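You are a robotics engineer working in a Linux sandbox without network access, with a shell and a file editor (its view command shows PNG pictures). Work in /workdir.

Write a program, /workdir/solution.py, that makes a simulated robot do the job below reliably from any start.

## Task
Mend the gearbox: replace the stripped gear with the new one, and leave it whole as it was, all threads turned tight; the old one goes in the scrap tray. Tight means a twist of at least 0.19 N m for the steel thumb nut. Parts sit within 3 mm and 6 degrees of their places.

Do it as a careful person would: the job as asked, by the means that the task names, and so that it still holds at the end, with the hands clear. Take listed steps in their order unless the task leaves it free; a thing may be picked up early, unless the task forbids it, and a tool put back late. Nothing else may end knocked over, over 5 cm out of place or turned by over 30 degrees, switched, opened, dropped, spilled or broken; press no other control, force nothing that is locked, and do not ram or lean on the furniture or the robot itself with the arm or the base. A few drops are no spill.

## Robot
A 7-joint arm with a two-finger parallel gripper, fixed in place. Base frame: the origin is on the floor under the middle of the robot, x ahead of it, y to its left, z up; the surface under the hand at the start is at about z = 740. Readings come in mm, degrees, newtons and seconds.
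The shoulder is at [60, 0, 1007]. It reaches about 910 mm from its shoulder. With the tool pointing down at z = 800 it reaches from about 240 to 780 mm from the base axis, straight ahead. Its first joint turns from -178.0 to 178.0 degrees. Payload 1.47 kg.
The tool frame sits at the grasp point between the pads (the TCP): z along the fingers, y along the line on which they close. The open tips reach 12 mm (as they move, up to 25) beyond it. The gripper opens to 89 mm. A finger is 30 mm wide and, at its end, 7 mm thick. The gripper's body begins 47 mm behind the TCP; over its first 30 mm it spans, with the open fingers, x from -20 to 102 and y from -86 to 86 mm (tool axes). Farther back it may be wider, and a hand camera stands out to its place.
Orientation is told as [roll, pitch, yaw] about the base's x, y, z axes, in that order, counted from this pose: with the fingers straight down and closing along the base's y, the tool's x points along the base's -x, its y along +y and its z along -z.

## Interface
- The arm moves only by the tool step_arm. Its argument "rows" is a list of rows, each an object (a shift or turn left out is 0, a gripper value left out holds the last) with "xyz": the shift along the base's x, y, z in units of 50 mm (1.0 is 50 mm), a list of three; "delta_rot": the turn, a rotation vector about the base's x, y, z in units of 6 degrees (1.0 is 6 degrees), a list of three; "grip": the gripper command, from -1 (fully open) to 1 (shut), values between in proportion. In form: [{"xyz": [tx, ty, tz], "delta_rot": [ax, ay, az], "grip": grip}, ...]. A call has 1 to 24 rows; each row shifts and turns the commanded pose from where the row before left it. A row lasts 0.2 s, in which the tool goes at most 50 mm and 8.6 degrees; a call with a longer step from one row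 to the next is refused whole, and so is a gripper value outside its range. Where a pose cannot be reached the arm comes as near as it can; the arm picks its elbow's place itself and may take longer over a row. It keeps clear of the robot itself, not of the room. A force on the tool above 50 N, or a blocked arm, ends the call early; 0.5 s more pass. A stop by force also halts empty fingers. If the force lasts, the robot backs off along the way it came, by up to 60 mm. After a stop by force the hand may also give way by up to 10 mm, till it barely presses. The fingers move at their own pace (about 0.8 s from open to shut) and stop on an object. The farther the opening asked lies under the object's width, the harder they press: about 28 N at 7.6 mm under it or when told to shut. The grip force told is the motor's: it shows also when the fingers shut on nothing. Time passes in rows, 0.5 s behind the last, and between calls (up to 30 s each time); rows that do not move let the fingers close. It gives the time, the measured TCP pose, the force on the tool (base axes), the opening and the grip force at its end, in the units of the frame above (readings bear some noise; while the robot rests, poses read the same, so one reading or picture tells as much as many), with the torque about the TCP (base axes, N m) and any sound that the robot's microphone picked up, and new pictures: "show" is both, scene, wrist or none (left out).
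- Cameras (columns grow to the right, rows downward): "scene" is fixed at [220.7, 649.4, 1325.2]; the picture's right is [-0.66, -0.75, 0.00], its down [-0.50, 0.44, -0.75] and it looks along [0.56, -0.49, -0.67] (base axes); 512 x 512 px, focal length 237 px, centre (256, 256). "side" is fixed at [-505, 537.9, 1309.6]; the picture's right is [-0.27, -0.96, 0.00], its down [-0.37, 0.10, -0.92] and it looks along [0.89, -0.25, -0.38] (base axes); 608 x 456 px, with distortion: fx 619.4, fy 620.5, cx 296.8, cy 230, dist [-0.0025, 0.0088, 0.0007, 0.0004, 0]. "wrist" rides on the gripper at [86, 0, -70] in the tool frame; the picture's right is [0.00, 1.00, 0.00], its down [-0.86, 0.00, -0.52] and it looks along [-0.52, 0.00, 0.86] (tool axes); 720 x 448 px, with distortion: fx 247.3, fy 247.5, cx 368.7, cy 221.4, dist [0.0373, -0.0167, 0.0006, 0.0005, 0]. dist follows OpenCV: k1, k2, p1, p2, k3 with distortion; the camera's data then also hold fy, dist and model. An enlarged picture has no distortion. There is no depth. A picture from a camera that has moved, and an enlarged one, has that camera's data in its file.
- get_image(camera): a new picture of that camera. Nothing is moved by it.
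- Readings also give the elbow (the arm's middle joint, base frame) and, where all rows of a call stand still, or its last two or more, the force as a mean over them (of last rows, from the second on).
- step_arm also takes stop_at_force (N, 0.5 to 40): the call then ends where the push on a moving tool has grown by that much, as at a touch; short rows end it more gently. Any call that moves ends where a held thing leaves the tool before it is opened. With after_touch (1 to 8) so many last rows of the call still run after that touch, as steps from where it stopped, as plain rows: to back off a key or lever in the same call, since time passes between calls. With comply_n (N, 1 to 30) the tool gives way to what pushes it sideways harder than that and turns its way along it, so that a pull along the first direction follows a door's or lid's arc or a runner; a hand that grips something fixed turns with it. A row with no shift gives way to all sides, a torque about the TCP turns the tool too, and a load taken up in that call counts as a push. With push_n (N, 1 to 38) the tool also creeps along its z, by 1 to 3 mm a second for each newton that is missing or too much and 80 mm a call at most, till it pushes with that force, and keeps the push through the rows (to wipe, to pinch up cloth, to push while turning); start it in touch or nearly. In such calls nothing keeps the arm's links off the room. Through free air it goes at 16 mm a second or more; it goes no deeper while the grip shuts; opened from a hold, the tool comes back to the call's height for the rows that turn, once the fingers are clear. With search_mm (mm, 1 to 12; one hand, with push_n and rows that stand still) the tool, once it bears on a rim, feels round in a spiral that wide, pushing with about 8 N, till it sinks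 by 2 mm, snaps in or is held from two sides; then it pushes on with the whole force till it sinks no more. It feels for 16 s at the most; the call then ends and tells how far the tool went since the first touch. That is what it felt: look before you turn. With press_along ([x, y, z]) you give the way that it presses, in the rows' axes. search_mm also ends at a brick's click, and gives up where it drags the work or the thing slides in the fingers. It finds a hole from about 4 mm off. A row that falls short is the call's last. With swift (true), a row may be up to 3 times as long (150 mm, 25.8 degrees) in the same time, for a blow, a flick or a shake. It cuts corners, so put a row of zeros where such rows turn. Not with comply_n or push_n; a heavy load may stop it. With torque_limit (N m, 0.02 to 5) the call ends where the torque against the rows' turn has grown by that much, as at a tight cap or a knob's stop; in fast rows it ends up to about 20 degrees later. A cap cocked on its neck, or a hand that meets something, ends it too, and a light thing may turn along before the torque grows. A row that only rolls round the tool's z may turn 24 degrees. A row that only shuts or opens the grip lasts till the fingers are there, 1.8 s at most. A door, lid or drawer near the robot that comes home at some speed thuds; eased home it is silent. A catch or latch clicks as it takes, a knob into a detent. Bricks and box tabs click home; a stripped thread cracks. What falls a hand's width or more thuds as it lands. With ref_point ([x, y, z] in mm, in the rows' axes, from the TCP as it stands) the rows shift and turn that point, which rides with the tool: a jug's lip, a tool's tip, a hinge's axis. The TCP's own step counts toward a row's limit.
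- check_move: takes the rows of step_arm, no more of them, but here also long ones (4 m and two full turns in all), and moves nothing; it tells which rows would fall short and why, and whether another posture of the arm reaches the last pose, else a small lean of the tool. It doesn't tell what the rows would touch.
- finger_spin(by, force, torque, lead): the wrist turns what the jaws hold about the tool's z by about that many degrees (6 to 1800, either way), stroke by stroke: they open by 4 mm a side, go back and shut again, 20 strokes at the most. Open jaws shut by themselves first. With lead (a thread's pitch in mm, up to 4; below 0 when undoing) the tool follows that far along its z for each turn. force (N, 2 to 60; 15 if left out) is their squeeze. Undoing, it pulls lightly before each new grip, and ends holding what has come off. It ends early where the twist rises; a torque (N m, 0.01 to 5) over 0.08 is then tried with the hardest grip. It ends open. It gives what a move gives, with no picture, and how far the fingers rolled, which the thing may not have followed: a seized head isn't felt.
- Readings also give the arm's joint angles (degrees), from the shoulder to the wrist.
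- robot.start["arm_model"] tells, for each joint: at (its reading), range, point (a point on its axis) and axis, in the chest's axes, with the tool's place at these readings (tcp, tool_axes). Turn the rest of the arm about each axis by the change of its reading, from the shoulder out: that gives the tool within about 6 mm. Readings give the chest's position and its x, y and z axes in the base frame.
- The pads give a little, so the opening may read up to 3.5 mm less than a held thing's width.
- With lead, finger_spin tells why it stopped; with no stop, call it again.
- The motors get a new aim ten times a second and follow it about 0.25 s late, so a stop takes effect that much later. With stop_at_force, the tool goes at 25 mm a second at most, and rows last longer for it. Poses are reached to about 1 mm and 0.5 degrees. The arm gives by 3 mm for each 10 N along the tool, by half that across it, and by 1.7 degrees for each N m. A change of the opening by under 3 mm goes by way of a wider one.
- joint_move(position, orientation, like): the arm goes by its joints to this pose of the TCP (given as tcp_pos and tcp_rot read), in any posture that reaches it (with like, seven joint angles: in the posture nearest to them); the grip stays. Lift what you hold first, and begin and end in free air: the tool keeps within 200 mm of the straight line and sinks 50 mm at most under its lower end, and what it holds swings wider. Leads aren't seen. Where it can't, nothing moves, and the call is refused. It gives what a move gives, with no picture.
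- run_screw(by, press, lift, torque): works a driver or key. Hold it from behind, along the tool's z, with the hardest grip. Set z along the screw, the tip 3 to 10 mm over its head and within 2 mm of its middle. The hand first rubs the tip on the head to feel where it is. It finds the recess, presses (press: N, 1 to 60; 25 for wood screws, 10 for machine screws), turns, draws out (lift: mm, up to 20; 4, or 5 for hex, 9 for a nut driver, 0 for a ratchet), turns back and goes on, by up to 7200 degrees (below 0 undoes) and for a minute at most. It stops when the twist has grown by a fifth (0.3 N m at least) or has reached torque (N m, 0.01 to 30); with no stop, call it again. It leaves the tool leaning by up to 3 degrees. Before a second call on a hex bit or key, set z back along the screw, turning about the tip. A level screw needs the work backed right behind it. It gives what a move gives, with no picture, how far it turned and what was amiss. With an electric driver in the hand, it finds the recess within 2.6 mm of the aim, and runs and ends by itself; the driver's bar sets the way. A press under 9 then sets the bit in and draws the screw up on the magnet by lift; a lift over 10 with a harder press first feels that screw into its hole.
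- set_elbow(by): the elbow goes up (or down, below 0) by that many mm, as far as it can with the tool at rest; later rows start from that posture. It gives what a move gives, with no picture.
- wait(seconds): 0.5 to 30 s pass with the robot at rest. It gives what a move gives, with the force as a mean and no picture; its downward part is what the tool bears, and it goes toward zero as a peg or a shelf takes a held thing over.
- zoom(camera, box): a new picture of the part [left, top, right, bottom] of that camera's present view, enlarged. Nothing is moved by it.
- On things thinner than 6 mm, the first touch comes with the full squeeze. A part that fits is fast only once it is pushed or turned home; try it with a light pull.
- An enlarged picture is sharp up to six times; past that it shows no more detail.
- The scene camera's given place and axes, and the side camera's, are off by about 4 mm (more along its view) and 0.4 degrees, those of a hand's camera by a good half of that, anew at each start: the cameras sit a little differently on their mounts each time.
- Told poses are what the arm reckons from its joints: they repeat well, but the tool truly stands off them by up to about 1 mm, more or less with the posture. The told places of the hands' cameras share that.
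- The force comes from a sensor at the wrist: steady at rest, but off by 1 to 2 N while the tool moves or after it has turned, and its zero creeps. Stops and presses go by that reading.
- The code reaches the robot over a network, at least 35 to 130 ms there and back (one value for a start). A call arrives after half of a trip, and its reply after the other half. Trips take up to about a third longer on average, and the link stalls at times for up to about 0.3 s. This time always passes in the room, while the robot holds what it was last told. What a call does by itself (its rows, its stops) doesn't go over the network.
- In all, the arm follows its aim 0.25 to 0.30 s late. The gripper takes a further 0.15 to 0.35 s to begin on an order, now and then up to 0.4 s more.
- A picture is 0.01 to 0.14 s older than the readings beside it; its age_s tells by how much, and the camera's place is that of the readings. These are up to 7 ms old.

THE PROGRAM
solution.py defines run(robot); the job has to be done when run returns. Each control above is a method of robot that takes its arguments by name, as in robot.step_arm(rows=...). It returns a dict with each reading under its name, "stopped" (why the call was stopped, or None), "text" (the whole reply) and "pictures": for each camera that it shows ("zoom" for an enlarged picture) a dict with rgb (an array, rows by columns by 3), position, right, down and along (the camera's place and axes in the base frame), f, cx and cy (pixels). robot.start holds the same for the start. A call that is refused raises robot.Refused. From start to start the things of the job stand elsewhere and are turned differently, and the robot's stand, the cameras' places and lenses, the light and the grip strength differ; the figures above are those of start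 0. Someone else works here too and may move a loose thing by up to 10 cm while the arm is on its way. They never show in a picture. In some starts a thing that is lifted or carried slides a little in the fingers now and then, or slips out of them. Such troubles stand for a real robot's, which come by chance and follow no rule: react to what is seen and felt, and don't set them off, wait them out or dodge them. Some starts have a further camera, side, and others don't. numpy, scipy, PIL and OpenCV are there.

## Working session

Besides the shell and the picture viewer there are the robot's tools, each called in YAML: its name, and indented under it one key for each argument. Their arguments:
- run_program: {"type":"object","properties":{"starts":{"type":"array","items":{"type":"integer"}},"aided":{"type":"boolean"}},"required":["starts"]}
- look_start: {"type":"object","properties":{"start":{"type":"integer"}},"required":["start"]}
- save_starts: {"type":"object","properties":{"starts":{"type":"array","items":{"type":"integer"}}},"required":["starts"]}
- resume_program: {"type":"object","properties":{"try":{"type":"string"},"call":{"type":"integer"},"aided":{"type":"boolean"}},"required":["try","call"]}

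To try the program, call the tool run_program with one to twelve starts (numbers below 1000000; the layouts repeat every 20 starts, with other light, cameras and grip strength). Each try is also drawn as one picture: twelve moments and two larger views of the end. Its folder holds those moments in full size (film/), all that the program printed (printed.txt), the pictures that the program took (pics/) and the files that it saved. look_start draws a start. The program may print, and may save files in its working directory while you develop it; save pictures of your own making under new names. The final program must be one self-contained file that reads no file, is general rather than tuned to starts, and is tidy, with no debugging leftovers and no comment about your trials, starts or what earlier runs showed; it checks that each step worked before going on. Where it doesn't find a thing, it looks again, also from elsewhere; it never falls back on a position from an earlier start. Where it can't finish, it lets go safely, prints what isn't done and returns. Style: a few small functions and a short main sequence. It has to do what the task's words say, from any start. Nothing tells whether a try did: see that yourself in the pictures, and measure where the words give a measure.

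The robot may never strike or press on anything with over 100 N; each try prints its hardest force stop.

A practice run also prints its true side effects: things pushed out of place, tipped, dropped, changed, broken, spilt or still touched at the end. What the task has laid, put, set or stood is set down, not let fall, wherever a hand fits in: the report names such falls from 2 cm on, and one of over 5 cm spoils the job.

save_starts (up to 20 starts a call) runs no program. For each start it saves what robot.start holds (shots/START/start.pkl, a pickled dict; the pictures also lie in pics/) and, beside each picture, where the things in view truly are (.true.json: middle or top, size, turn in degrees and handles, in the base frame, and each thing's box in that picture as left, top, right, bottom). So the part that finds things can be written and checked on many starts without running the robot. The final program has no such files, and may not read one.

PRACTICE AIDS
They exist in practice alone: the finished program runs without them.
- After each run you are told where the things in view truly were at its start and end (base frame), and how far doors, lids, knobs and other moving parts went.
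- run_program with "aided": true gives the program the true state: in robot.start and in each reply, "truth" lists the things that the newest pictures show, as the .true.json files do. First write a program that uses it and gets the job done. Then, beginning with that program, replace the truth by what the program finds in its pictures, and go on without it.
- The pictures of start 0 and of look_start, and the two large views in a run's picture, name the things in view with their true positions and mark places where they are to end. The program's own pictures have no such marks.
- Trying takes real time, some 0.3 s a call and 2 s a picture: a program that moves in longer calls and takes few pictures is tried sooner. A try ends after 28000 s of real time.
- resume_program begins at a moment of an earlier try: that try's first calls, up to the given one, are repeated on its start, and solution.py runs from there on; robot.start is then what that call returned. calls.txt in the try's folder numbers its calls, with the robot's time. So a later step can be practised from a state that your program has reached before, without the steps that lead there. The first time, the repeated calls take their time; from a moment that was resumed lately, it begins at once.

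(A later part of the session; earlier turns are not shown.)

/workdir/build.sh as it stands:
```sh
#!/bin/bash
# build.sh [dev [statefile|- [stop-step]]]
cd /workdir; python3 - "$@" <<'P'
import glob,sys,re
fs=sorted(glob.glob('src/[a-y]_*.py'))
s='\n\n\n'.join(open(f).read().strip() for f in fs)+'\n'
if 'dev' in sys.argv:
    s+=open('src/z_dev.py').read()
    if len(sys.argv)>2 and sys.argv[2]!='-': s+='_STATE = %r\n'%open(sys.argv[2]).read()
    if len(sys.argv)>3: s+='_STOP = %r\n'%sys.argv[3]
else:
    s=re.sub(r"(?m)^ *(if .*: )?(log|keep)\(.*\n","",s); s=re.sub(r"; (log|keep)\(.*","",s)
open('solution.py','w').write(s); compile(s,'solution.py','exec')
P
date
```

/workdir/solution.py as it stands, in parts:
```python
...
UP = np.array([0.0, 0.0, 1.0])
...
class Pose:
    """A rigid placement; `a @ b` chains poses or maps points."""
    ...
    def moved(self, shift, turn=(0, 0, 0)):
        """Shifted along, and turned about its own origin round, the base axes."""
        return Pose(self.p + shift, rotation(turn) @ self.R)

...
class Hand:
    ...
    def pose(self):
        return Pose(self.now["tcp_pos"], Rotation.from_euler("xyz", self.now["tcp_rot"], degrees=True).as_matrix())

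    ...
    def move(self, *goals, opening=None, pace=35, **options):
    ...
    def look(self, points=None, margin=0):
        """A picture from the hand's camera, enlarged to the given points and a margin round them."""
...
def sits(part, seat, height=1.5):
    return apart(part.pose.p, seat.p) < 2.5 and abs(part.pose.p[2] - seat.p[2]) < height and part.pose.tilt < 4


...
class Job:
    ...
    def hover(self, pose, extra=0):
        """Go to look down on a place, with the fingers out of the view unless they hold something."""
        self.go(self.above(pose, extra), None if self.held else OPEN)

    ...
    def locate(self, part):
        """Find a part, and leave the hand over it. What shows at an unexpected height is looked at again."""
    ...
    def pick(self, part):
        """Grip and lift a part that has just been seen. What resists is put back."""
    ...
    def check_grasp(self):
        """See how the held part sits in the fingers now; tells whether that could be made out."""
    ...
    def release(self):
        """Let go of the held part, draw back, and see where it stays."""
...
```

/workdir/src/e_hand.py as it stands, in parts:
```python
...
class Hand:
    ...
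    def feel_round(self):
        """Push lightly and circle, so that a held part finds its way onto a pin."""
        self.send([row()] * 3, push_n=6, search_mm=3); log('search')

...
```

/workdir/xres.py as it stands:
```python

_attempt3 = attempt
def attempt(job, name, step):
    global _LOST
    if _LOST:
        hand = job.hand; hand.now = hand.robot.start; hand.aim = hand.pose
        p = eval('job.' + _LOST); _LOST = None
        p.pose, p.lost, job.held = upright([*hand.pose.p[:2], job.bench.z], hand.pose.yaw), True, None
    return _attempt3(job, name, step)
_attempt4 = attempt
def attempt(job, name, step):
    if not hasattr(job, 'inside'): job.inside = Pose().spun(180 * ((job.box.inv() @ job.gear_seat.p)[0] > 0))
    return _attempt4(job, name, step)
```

resume_program:
  try: "024_start48"
  call: 219

```text
start 48: the program ran to its end; ended at 624 s after 81 calls; force stops 0; side effects: none; picture: runs/025_start48/film.png
truly, at the start (base frame, mm): gearbox housing middle [416.0, 411.0, 784.0], turned -34.0 degrees; brass pinion middle [376.0, 431.0, 796.0], turned -34.0 degrees; large gear middle [440.0, 388.0, 796.0], turned -34.0 degrees; new gear middle [614.0, 276.0, 759.0], turned 9.0 degrees; gear cover middle [412.0, 406.0, 815.0], turned -34.0 degrees; steel thumb nut middle [355.0, 445.0, 817.0], turned -34.0 degrees; steel thumb nut middle [470.0, 368.0, 817.0], turned -34.0 degrees; stripped gear middle [403.0, 414.0, 796.0], turned -34.0 degrees; scrap top [392.0, 604.0, 754.0], turned 133.0 degrees
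truly, at the end (base frame, mm): gearbox housing middle [415.0, 411.0, 784.0], turned -35.0 degrees; brass pinion middle [375.0, 431.0, 796.0], turned -35.0 degrees; large gear middle [438.0, 387.0, 796.0], turned -35.0 degrees; new gear middle [402.0, 413.0, 796.0], turned -52.0 degrees; gear cover middle [411.0, 406.0, 815.0], turned -35.0 degrees; steel thumb nut middle [354.0, 445.0, 817.0], turned 73.0 degrees; steel thumb nut middle [468.0, 367.0, 817.0], turned -62.0 degrees; stripped gear middle [395.0, 603.0, 762.0], turned 110.0 degrees; scrap top [393.0, 606.0, 753.0], turned 134.0 degrees; brown work mat middle [396.0, 425.0, 745.0], turned -43.0 degrees; scrap tray middle [395.0, 607.0, 763.0], turned 134.0 degrees; gearbox leaflet middle [693.0, 594.0, 873.0], turned -34.0 degrees
start the second nut: a move was cut short
The thumb nut has slipped out of the fingers.
Thumb nut 2 is tightened to 0.31 N m.
The gearbox is mended.
```

```bash
cd /workdir && head -50 runs/025_start48/log.txt | cut -c1-200
```

```text
    ===== start the second nut after call 208
209 t477 369.6 428.6 872.0 | 0.1 0.1 -37.2 F 0.0 -0.2 -0.3 Mz 0.0 w 59.8 0 q7 -79
    sees thumb nut [369.54 432.24 760.23] [-0.26  4.24  9.23] tilt 19.7 score 0.24 TUMBLEDTUMBLED
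211 t482 370.4 428.4 982.2 | -0.2 0.2 -65.9 F -0.1 -0.1 -0.1 Mz 0.0 w 59.8 0 q7 -55
    scan [(array([286.85, 473.68, 740.  ]), 0.96), (array([288.43, 474.73, 751.  ]), 0.98), (array([289.48, 475.77, 760.  ]), 0.95), (array([291.57, 477.35, 771.  ]), 0.9), (array([294.73, 479.45, 788
213 t484 288.0 474.7 871.7 | 0.2 0.0 -51.2 F -0.4 -0.3 -0.1 Mz 0.0 w 59.8 0 q7 -54
    sees thumb nut [281.23 471.34 754.93] [-7.2  -3.39  3.93] tilt 40.3 score 0.77 
215 t491 304.1 483.4 871.7 | 0.0 0.1 2.5 F -0.5 -0.5 -1.0 Mz 0.01 w 35.6 0 q7 -105
216 t495 304.1 483.4 797.1 | -12.7 38.7 2.3 F -0.3 -0.2 0.2 Mz 0.0 w 35.6 0 q7 -121 stop_a=10
217 t497 293.4 478.8 783.0 | -12.4 38.4 2.3 F 2.3 0.2 3.5 Mz -0.04 w 35.6 0 q7 -120 stop_a=5
    off [1.9 1.1 2.1] [-0.   -0.26 -0.35]
218 t498 292.2 478.9 782.4 | -12.3 38.7 2.3 F 1.2 1.8 2.7 Mz -0.03 w 24.5 28 q7 -120
    off [0.7 1.2 1.5] [ 0.06  0.04 -0.41]
219 t501 291.5 478.3 800.8 | -12.7 38.8 2.1 F 0.0 0.1 -0.4 Mz 0.01 w 24.5 28 q7 -120 stop_a=10
    place [283.9  484.13 751.  ] 54.7
220 t503 274.9 484.3 871.3 | 0.0 0.2 1.9 F 0.2 0.1 0.0 Mz 0.0 w 0.0 23 q7 -102
221 t504 275.0 484.3 871.4 | 0.0 0.2 1.9 F 0.0 -0.2 0.2 Mz 0.0 w 0.0 23 q7 -102 stop_a=10 stopped in row 1: the held thing left the tool; the commanded pose is now the measured one
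222 t504 275.1 484.3 871.4 | 0.0 0.2 1.9 F 0.0 -0.1 0.2 Mz 0.0 w 0.0 22 q7 -102
    TROUBLE a move was cut short
223 t506 283.4 483.4 872.2 | 0.0 0.2 2.4 F -0.1 0.5 0.1 Mz 0.01 w 60.5 0 q7 -103
    sees thumb nut [296.6  474.74 750.22] [13.2  -8.95 -0.78] tilt 0.55 score 0.9 
225 t508 412.3 405.6 872.0 | 0.0 0.2 -33.7 F -0.1 0.1 0.5 Mz -0.01 w 60.5 0 q7 -87
    stud [0.42 0.34 0.  ] 0.99
227 t510 296.2 474.6 872.1 | -0.1 0.0 -12.7 F 0.0 -0.3 0.1 Mz 0.01 w 60.5 0 q7 -91
    sees thumb nut [296.19 474.67 750.85] [-0.09 -0.15 -0.15] tilt 0.69 score 0.89 
229 t512 296.5 474.5 872.1 | -0.1 0.0 -12.7 F 0.3 -0.1 0.3 Mz 0.01 w 35.6 0 q7 -91
230 t516 296.0 474.7 800.4 | -0.1 0.0 -12.7 F -0.2 0.1 0.0 Mz -0.01 w 35.6 0 q7 -86 stop_a=10
231 t518 296.2 474.8 778.6 | -0.1 0.0 -12.7 F 0.0 0.0 0.2 Mz 0.01 w 35.6 0 q7 -85 stop_a=5
232 t519 296.3 474.7 778.7 | -0.1 0.0 -12.7 F -0.1 0.0 0.3 Mz 0.0 w 24.8 28 q7 -85
233 t521 296.0 474.5 798.3 | -0.1 0.0 -12.7 F 0.1 -0.2 -0.6 Mz 0.01 w 24.8 28 q7 -86 stop_a=10
234 t525 355.3 444.9 863.1 | 0.0 0.0 19.4 F 0.2 -0.1 -0.4 Mz 0.0 w 24.5 28 q7 -128
    grasp thumb nut [ 0.13  0.2  -0.73] slant 0.32 score 0.95
      -> [ -0.58   0.31 -27.7 ] -0.0
236 t526 355.8 444.7 848.6 | 0.0 0.1 19.4 F 0.0 0.1 -0.9 Mz 0.01 w 24.5 28 q7 -127
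237 t528 355.4 444.6 843.2 | 0.0 0.1 19.4 F 0.1 0.3 0.4 Mz 0.01 w 24.5 29 q7 -126 stop_a=4 TOUCH
    lower [-0.64 -0.03 -0.5 ]
238 t534 355.5 444.7 842.8 | -0.1 0.0 -163.6 F -0.6 0.6 4.1 Mz -0.05 w 24.1 28 q7 44
    off [ 0.7 -0.1  1.3] [ 0.    0.   -0.11]
239 t537 355.4 444.6 842.6 | 0.0 0.0 93.3 F -2.5 -1.1 4.4 Mz 0.0 w 24.1 28 q7 142
    off [-0.2 -0.7  1.4] [-0.01  0.1   0.07]
240 t539 355.6 444.9 842.6 | 0.0 -0.1 93.4 F -1.0 -0.2 -2.8 Mz 0.01 w 24.1 28 q7 142 stop_a=7 TOUCH
241 t540 356.5 445.5 842.9 | 0.0 -0.1 93.4 F 0.3 -0.3 -0.2 Mz 0.0 w 34.9 0 q7 142
    ===== tighten the second nut after call 241
242 t541 356.1 445.1 870.7 | 0.0 -0.2 93.4 F 0.0 -0.3 -0.2 Mz 0.0 w 34.9 0 q7 142
    nut [-0.3   0.65  0.  ]
244 t542 355.5 445.5 864.6 | 0.0 -0.1 93.4 F 0.0 -0.2 -0.2 Mz 0.01 w 34.9 0 q7 142
245 t544 355.5 445.8 843.0 | 0.1 -0.1 93.4 F 0.2 0.1 0.2 Mz -0.03 w 34.9 0 q7 142 stop_a=5
246 t548 356.0 446.0 843.2 | -0.1 -0.2 19.4 F -0.4 -0.1 -1.1 Mz 0.0 w 32.8 0 q7 -125
    off [0.9 0.7 0.5] [-0.03 -0.22 -0.07]
247 t550 356.3 445.1 842.6 | -0.4 -0.1 19.3 F 0.7 -2.9 -0.7 Mz 0.0 w 24.5 22 q7 -125
```

```bash
cd /workdir && for d in runs/*; do n=$(grep -c "slipped out" $d/printed.txt 2>/dev/null); if [ "${n:-0}" -gt 0 ]; then echo $d $n $(grep -c _PDROP $d/solution.py); fi; done; ls runs/025_start48/ runs/025_start48/pics runs/025_start48/film
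```

```text
runs/009_start0 1 0
runs/012_start8 1 0
runs/013_start1 1 2
runs/013_start10 1 2
runs/013_start13 4 2
runs/013_start17 4 2
runs/013_start2 1 2
runs/013_start4 3 2
runs/013_start8 1 2
runs/013_start9 1 2
runs/019_start3 1 3
runs/019_start9 3 3
runs/021_start28 1 0
runs/021_start30 1 0
runs/021_start31 1 0
runs/021_start33 1 0
runs/023_start0 5 3
runs/023_start1 1 3
runs/023_start14 4 3
runs/023_start19 2 3
runs/023_start2 3 3
runs/023_start4 2 3
runs/023_start6 2 3
runs/023_start7 1 3
runs/024_start48 1 0
runs/025_start48 1 0
runs/025_start48/:
calls.txt
data.pkl
film
film.png
log.txt
pics
printed.txt
solution.py
state_208.txt
state_241.txt

runs/025_start48/film:
00_0s.png
01_24s.png
02_68s.png
03_99s.png
04_130s.png
05_171s.png
06_208s.png
07_263s.png
08_335s.png
09_419s.png
10_521s.png
11_624s.png

runs/025_start48/pics:
259_zoom.json
259_zoom.png
261_zoom.json
261_zoom.png
263_zoom.json
263_zoom.png
274_zoom.json
274_zoom.png
276_zoom.json
276_zoom.png
278_zoom.json
278_zoom.png
286_zoom.json
286_zoom.png
294_zoom.json
294_zoom.png
340_zoom.json
340_zoom.png
```

View /workdir/runs/025_start48/film.png

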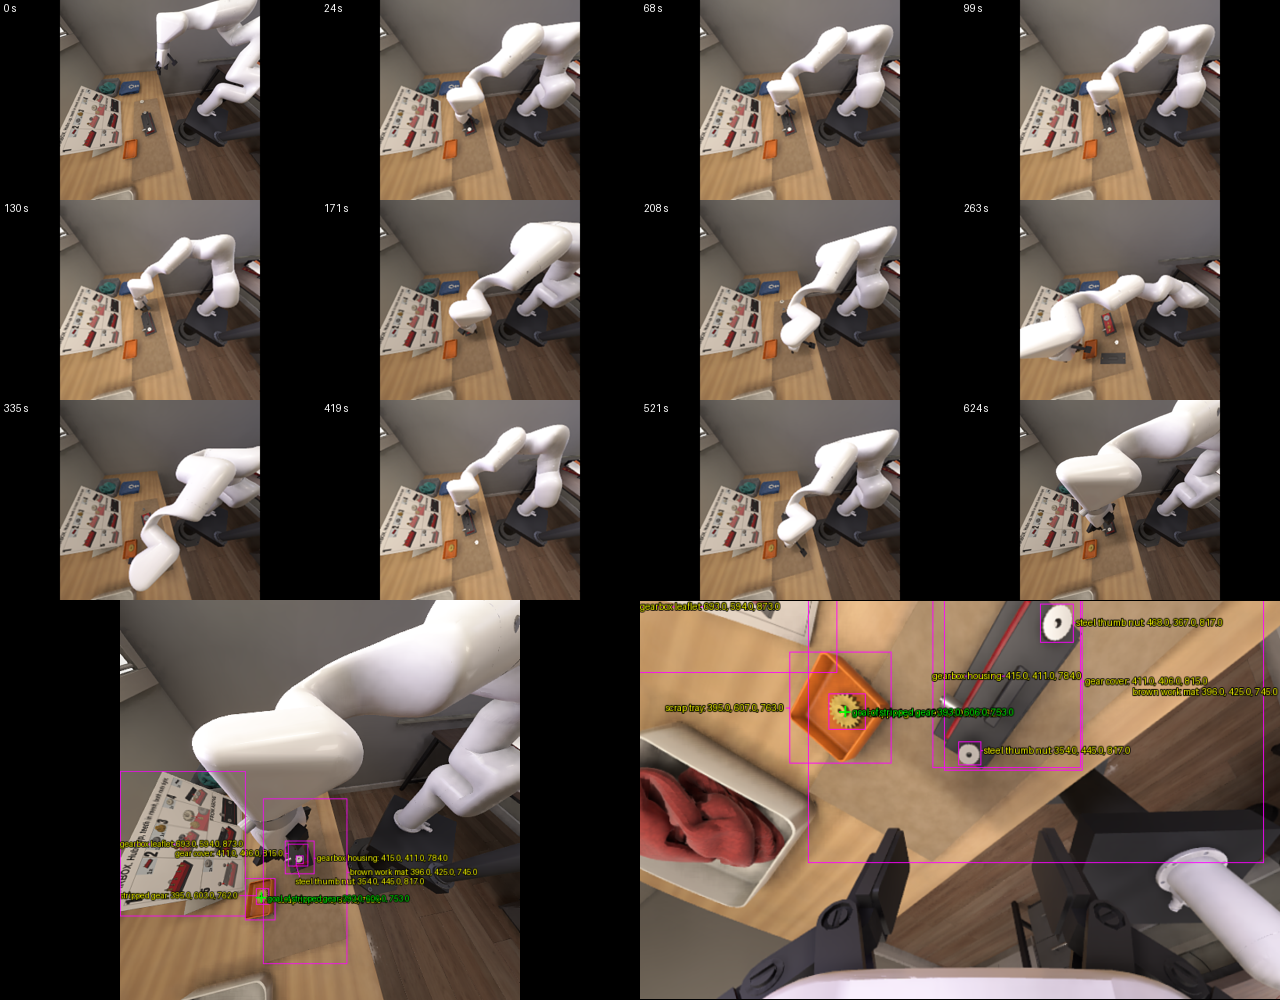

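```bash
cd /workdir && ./build.sh dev runs/024_start48/state_208.txt && cat xres.py >> solution.py && cat >> solution.py <<'E'
_LOST='nuts[1]'
def _exp(job):
    hand, nut = job.hand, job.nuts[1]
    job.locate(nut)
    _rf = job.reach_for
    def rf(part, pose):
        _rf(part, pose); hand.look(hand.pose @ (-20*UP), 30)
    job.reach_for = rf
    job.pick(nut)
    hand.look(hand.pose @ (-20*UP), 30)
    job.check_grasp()
    hand.move(hand.aim.moved(30*UP), pace=10)
    hand.look(hand.pose @ (-20*UP), 30)
    job.hover(hand.aim)
    hand.look(hand.pose @ (-20*UP), 30)
    raise _Stop
STEPS = [("start the second nut", _exp)]
E
```

```text
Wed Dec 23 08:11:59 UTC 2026
```

resume_program:
  try: "024_start48"
  call: 219

```text
start 48: the program ran to its end; ended at 505 s after 18 calls; force stops 0; side effects: gb nut0 is still touched; picture: runs/026_start48/film.png
truly, at the start (base frame, mm): gearbox housing middle [416.0, 411.0, 784.0], turned -34.0 degrees; brass pinion middle [376.0, 431.0, 796.0], turned -34.0 degrees; large gear middle [440.0, 388.0, 796.0], turned -34.0 degrees; new gear middle [614.0, 276.0, 759.0], turned 9.0 degrees; gear cover middle [412.0, 406.0, 815.0], turned -34.0 degrees; steel thumb nut middle [355.0, 445.0, 817.0], turned -34.0 degrees; steel thumb nut middle [470.0, 368.0, 817.0], turned -34.0 degrees; stripped gear middle [403.0, 414.0, 796.0], turned -34.0 degrees; scrap top [392.0, 604.0, 754.0], turned 133.0 degrees
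truly, at the end (base frame, mm): gearbox housing middle [414.0, 411.0, 784.0], turned -35.0 degrees; brass pinion middle [375.0, 431.0, 796.0], turned -35.0 degrees; large gear middle [438.0, 387.0, 796.0], turned -35.0 degrees; new gear middle [402.0, 412.0, 796.0], turned -52.0 degrees; gear cover middle [411.0, 406.0, 815.0], turned -35.0 degrees; steel thumb nut middle [298.0, 478.0, 850.0], turned 74.0 degrees; steel thumb nut middle [468.0, 367.0, 817.0], turned -61.0 degrees; stripped gear middle [394.0, 602.0, 762.0], turned 109.0 degrees; scrap top [393.0, 605.0, 753.0], turned 134.0 degrees; brown work mat middle [396.0, 424.0, 745.0], turned -43.0 degrees; scrap tray middle [394.0, 607.0, 763.0], turned 134.0 degrees; red t-shirt middle [241.0, 873.0, 779.0], its own corners (two of the hem, then the upper outer ends) [[302.0, 848.0, 745.0], [233.0, 851.0, 745.0], [174.0, 957.0, 745.0], [252.0, 918.0, 745.0]], the middle of its top edge [243.0, 897.0, 823.0], 17% lying open; gearbox leaflet middle [693.0, 594.0, 873.0], turned -34.0 degrees; white basket middle [219.0, 877.0, 770.0], turned -45.0 degrees
```

```bash
cd /workdir && cut -c1-200 runs/026_start48/log.txt; ls runs/026_start48/pics; python3 - <<'E'
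import cv2,glob,numpy as np
fs=sorted(glob.glob('/workdir/runs/026_start48/pics/*.png'))[-6:]
ims=[cv2.resize(cv2.imread(f),(500,380)) for f in fs]
cv2.imwrite('/workdir/my/m26.png',np.vstack([np.hstack(ims[:3]),np.hstack(ims[3:])]))
E
```

```text
    ===== start the second nut after call 208
209 t476 369.8 428.3 871.9 | 0.1 0.1 -37.2 F -0.2 -0.3 -0.3 Mz 0.0 w 59.8 0 q7 -79
    sees thumb nut [370.05 434.04 762.17] [ 0.25  6.04 11.17] tilt 13.83 score 0.32 TUMBLEDTUMBLED
211 t482 369.5 428.3 981.9 | 0.2 0.3 -66.2 F 0.0 -0.3 -0.2 Mz 0.01 w 59.8 0 q7 -55
    scan [(array([286.85, 473.68, 740.  ]), 0.96), (array([288.43, 474.73, 751.  ]), 0.98), (array([289.48, 475.77, 760.  ]), 0.95), (array([291.05, 476.82, 771.  ]), 0.9), (array([294.73, 478.93, 788
213 t484 287.8 475.2 871.9 | 0.1 0.0 -51.0 F -0.4 -0.3 -0.1 Mz 0.01 w 59.8 0 q7 -54
    sees thumb nut [281.15 471.34 754.93] [-7.28 -3.38  3.93] tilt 40.37 score 0.79 
215 t491 304.3 482.8 871.4 | 0.1 0.0 2.3 F -0.4 -0.5 -0.8 Mz 0.01 w 35.6 0 q7 -105
216 t495 304.5 483.2 797.7 | -12.7 38.6 2.1 F -0.3 0.0 0.2 Mz 0.03 w 35.6 0 q7 -121 stop_a=10
217 t497 293.2 478.7 783.1 | -12.4 38.4 2.1 F 1.9 0.6 3.0 Mz -0.02 w 35.6 0 q7 -120 stop_a=5
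    off [1.8 1.  2.2] [ 0.02 -0.33 -0.49]
219 t498 292.2 478.7 782.7 | -12.5 38.7 2.0 F 1.3 1.3 3.0 Mz -0.02 w 24.8 27 q7 -120
    off [0.8 1.  1.8] [-0.07 -0.04 -0.53]
220 t500 291.4 477.8 801.3 | -12.7 38.8 1.9 F 0.0 0.2 -0.5 Mz 0.01 w 24.8 28 q7 -120 stop_a=10
    grasp thumb nut [-0.49  1.22 -0.02] slant 0.24 score 0.89
      -> [  7.95   0.65 -29.55] -0.31
223 t503 290.9 477.7 830.5 | -12.7 38.8 1.9 F -0.1 0.2 -0.3 Mz 0.02 w 24.8 28 q7 -119
225 t505 290.8 477.6 872.0 | 0.1 0.2 2.4 F -0.1 0.3 -0.5 Mz 0.0 w 23.8 28 q7 -104
260_zoom.json
260_zoom.png
262_zoom.json
262_zoom.png
264_zoom.json
264_zoom.png
268_zoom.json
268_zoom.png
272_zoom.json
272_zoom.png
273_zoom.json
273_zoom.png
275_zoom.json
275_zoom.png
277_zoom.json
277_zoom.png
```

View /workdir/my/m26.png

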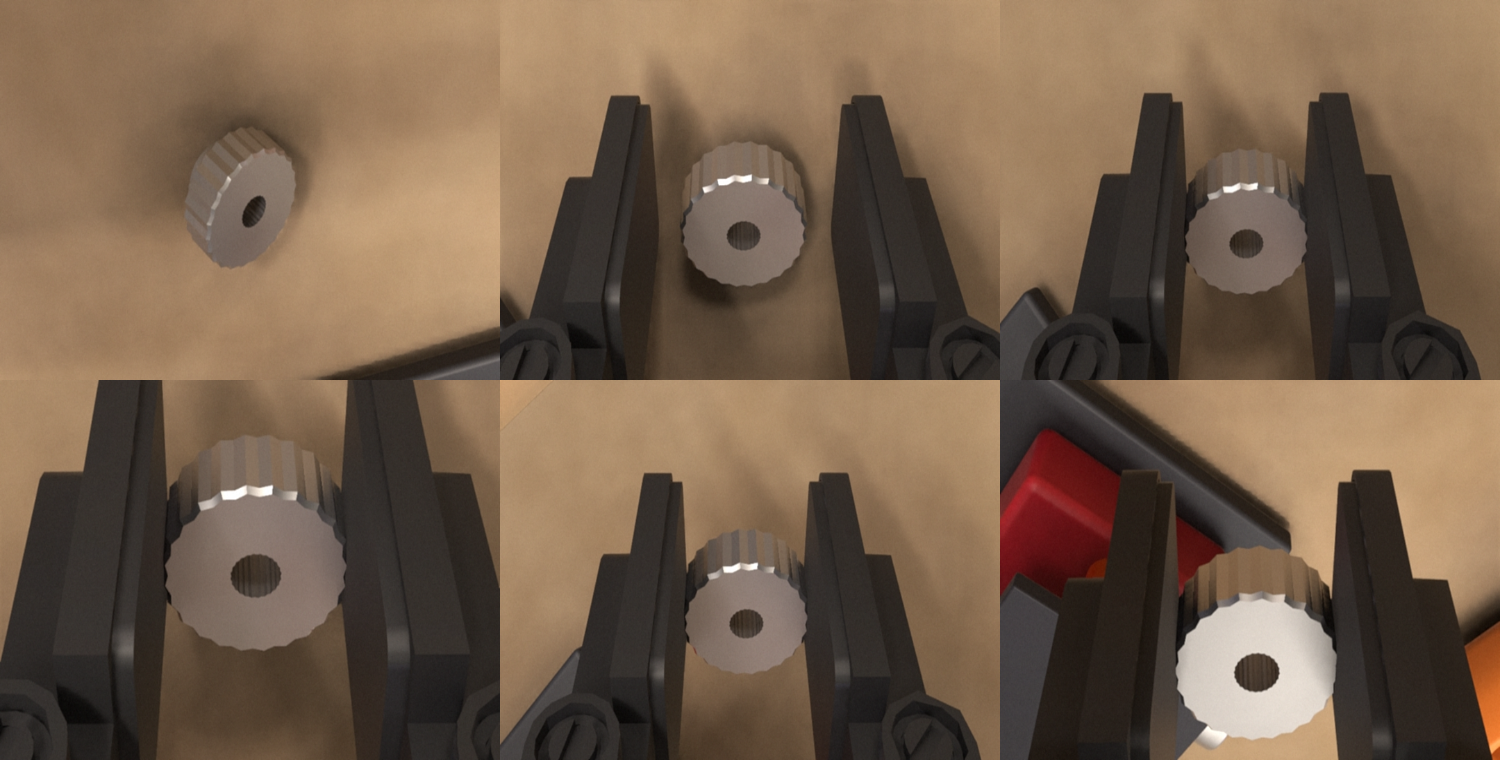

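```bash
cd /workdir && ./build.sh dev runs/024_start40/state_140.txt && cat >> solution.py <<'E'
def _exp(job):
    hand = job.hand; hand.now = hand.robot.start; hand.aim = hand.pose
    job.held, job.grasp = job.cover, Pose([-1.24, -0.11, -30.7])
    for _ in range(2):
        if hand.pose.p[2] - 836.0 > 2:
            hand.feel_round()
    job.release()
    print(sits(job.cover, job.box))
    raise _Stop
STEPS = [("fit the cover", _exp)]
E
```

```text
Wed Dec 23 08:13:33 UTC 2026
```

resume_program:
  try: "024_start40"
  call: 176

```text
start 40: the program ran to its end; ended at 364 s after 5 calls; force stops 0; side effects: none; picture: runs/027_start40/film.png
truly, at the start (base frame, mm): gearbox housing middle [564.0, 287.0, 784.0], turned -35.0 degrees; brass pinion middle [525.0, 308.0, 796.0], turned -35.0 degrees; large gear middle [588.0, 263.0, 796.0], turned -35.0 degrees; new gear middle [734.0, 144.0, 759.0], turned 57.0 degrees; gear cover middle [561.0, 282.0, 815.0], turned -35.0 degrees; steel thumb nut middle [504.0, 322.0, 817.0], turned -35.0 degrees; steel thumb nut middle [617.0, 242.0, 817.0], turned -35.0 degrees; stripped gear middle [552.0, 290.0, 796.0], turned -35.0 degrees; scrap top [426.0, 409.0, 755.0], turned 98.0 degrees; brown work mat middle [527.0, 286.0, 745.0], turned -45.0 degrees; scrap tray middle [426.0, 409.0, 765.0], turned 98.0 degrees
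truly, at the end (base frame, mm): gearbox housing middle [564.0, 287.0, 784.0], turned -36.0 degrees; brass pinion middle [525.0, 308.0, 796.0], turned -35.0 degrees; large gear middle [587.0, 263.0, 796.0], turned -36.0 degrees; new gear middle [551.0, 289.0, 796.0], turned -18.0 degrees; gear cover middle [560.0, 283.0, 815.0], turned -36.0 degrees; steel thumb nut middle [422.0, 298.0, 758.0], turned 105.0 degrees; steel thumb nut middle [682.0, 210.0, 758.0], turned 83.0 degrees; stripped gear middle [428.0, 409.0, 763.0], turned -16.0 degrees; scrap top [426.0, 409.0, 755.0], turned 98.0 degrees; brown work mat middle [527.0, 287.0, 745.0], turned -45.0 degrees; scrap tray middle [426.0, 409.0, 765.0], turned 98.0 degrees; gearbox leaflet middle [807.0, 469.0, 873.0], turned -34.0 degrees
True
```

```bash
cd /workdir; cut -c1-420 runs/027_start40/log.txt
```

```text
    ===== fit the cover after call 140
141 t361 558.9 283.2 835.9 | -1.0 0.6 143.6 F 0.7 -1.3 0.1 Mz 0.13 w 14.0 28 q7 66 push_n=6 search=3 the tool went since the first touch: [-0.7, -0.4, 0.0] stopped in row 3: it sank and bears again, or is held from two sides; the commanded pose is now the measured one
    search
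142 t362 558.9 283.3 835.8 | -1.0 0.6 143.6 F 0.0 -0.3 -0.2 Mz 0.0 w 23.9 0 q7 66
143 t363 558.8 283.1 855.8 | -1.0 0.6 143.6 F -0.1 -0.3 -0.2 Mz 0.0 w 23.9 0 q7 66
144 t364 558.7 283.0 871.4 | -0.1 0.2 143.6 F 0.0 -0.3 -0.3 Mz 0.0 w 60.1 0 q7 66
    sees cover [559.71 283.58 802.84] [-0.83  0.79 -2.38] tilt 1.87 score 0.72 
```

```bash
cd /workdir && rm -rf /tmp/src_028 && cp -r src /tmp/src_028 && ./build.sh dev && cat brief.sh
```

```text
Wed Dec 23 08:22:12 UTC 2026
#!/bin/bash
# brief.sh runs/NNN_start*  : only the remarkable lines
for d in "$@"; do echo "== $d"; python3 - $d <<'P'
import sys,re
step=''
for l in open(sys.argv[1]+'/log.txt'):
    l=' '.join(l.split()); v=[[float(x) for x in m.split()] for m in re.findall(r'\[([-0-9. e]+)\]',l)]
    if l.startswith('====='): step=l[6:]; continue
    sc=re.search(r'score ([-0-9.]+)',l); sc=float(sc[1]) if sc else 1
    odd=(l.startswith('grasp') and (max(map(abs,v[0]))>2 or sc<.62 or float(re.search(r'slant ([0-9.]+)',l)[1])>2)) or (l.startswith('sees') and (sc<.65 or (max(map(abs,v[1]))>3.5 and 'find the' not in step and 'tray' not in l) or float(re.search(r'tilt ([0-9.]+)',l)[1])>2.5)) \
        or 'TUMBLED' in l or l.startswith(('TROUBLE','scan','search','tight','refind')) or ('stopped' in l and 'torque grew' not in l) or 'sound' in l.lower() or 'heard' in l
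    if odd:
        if step: print('  #',step); step=''
        print('    ',l[:200])
P
done
```

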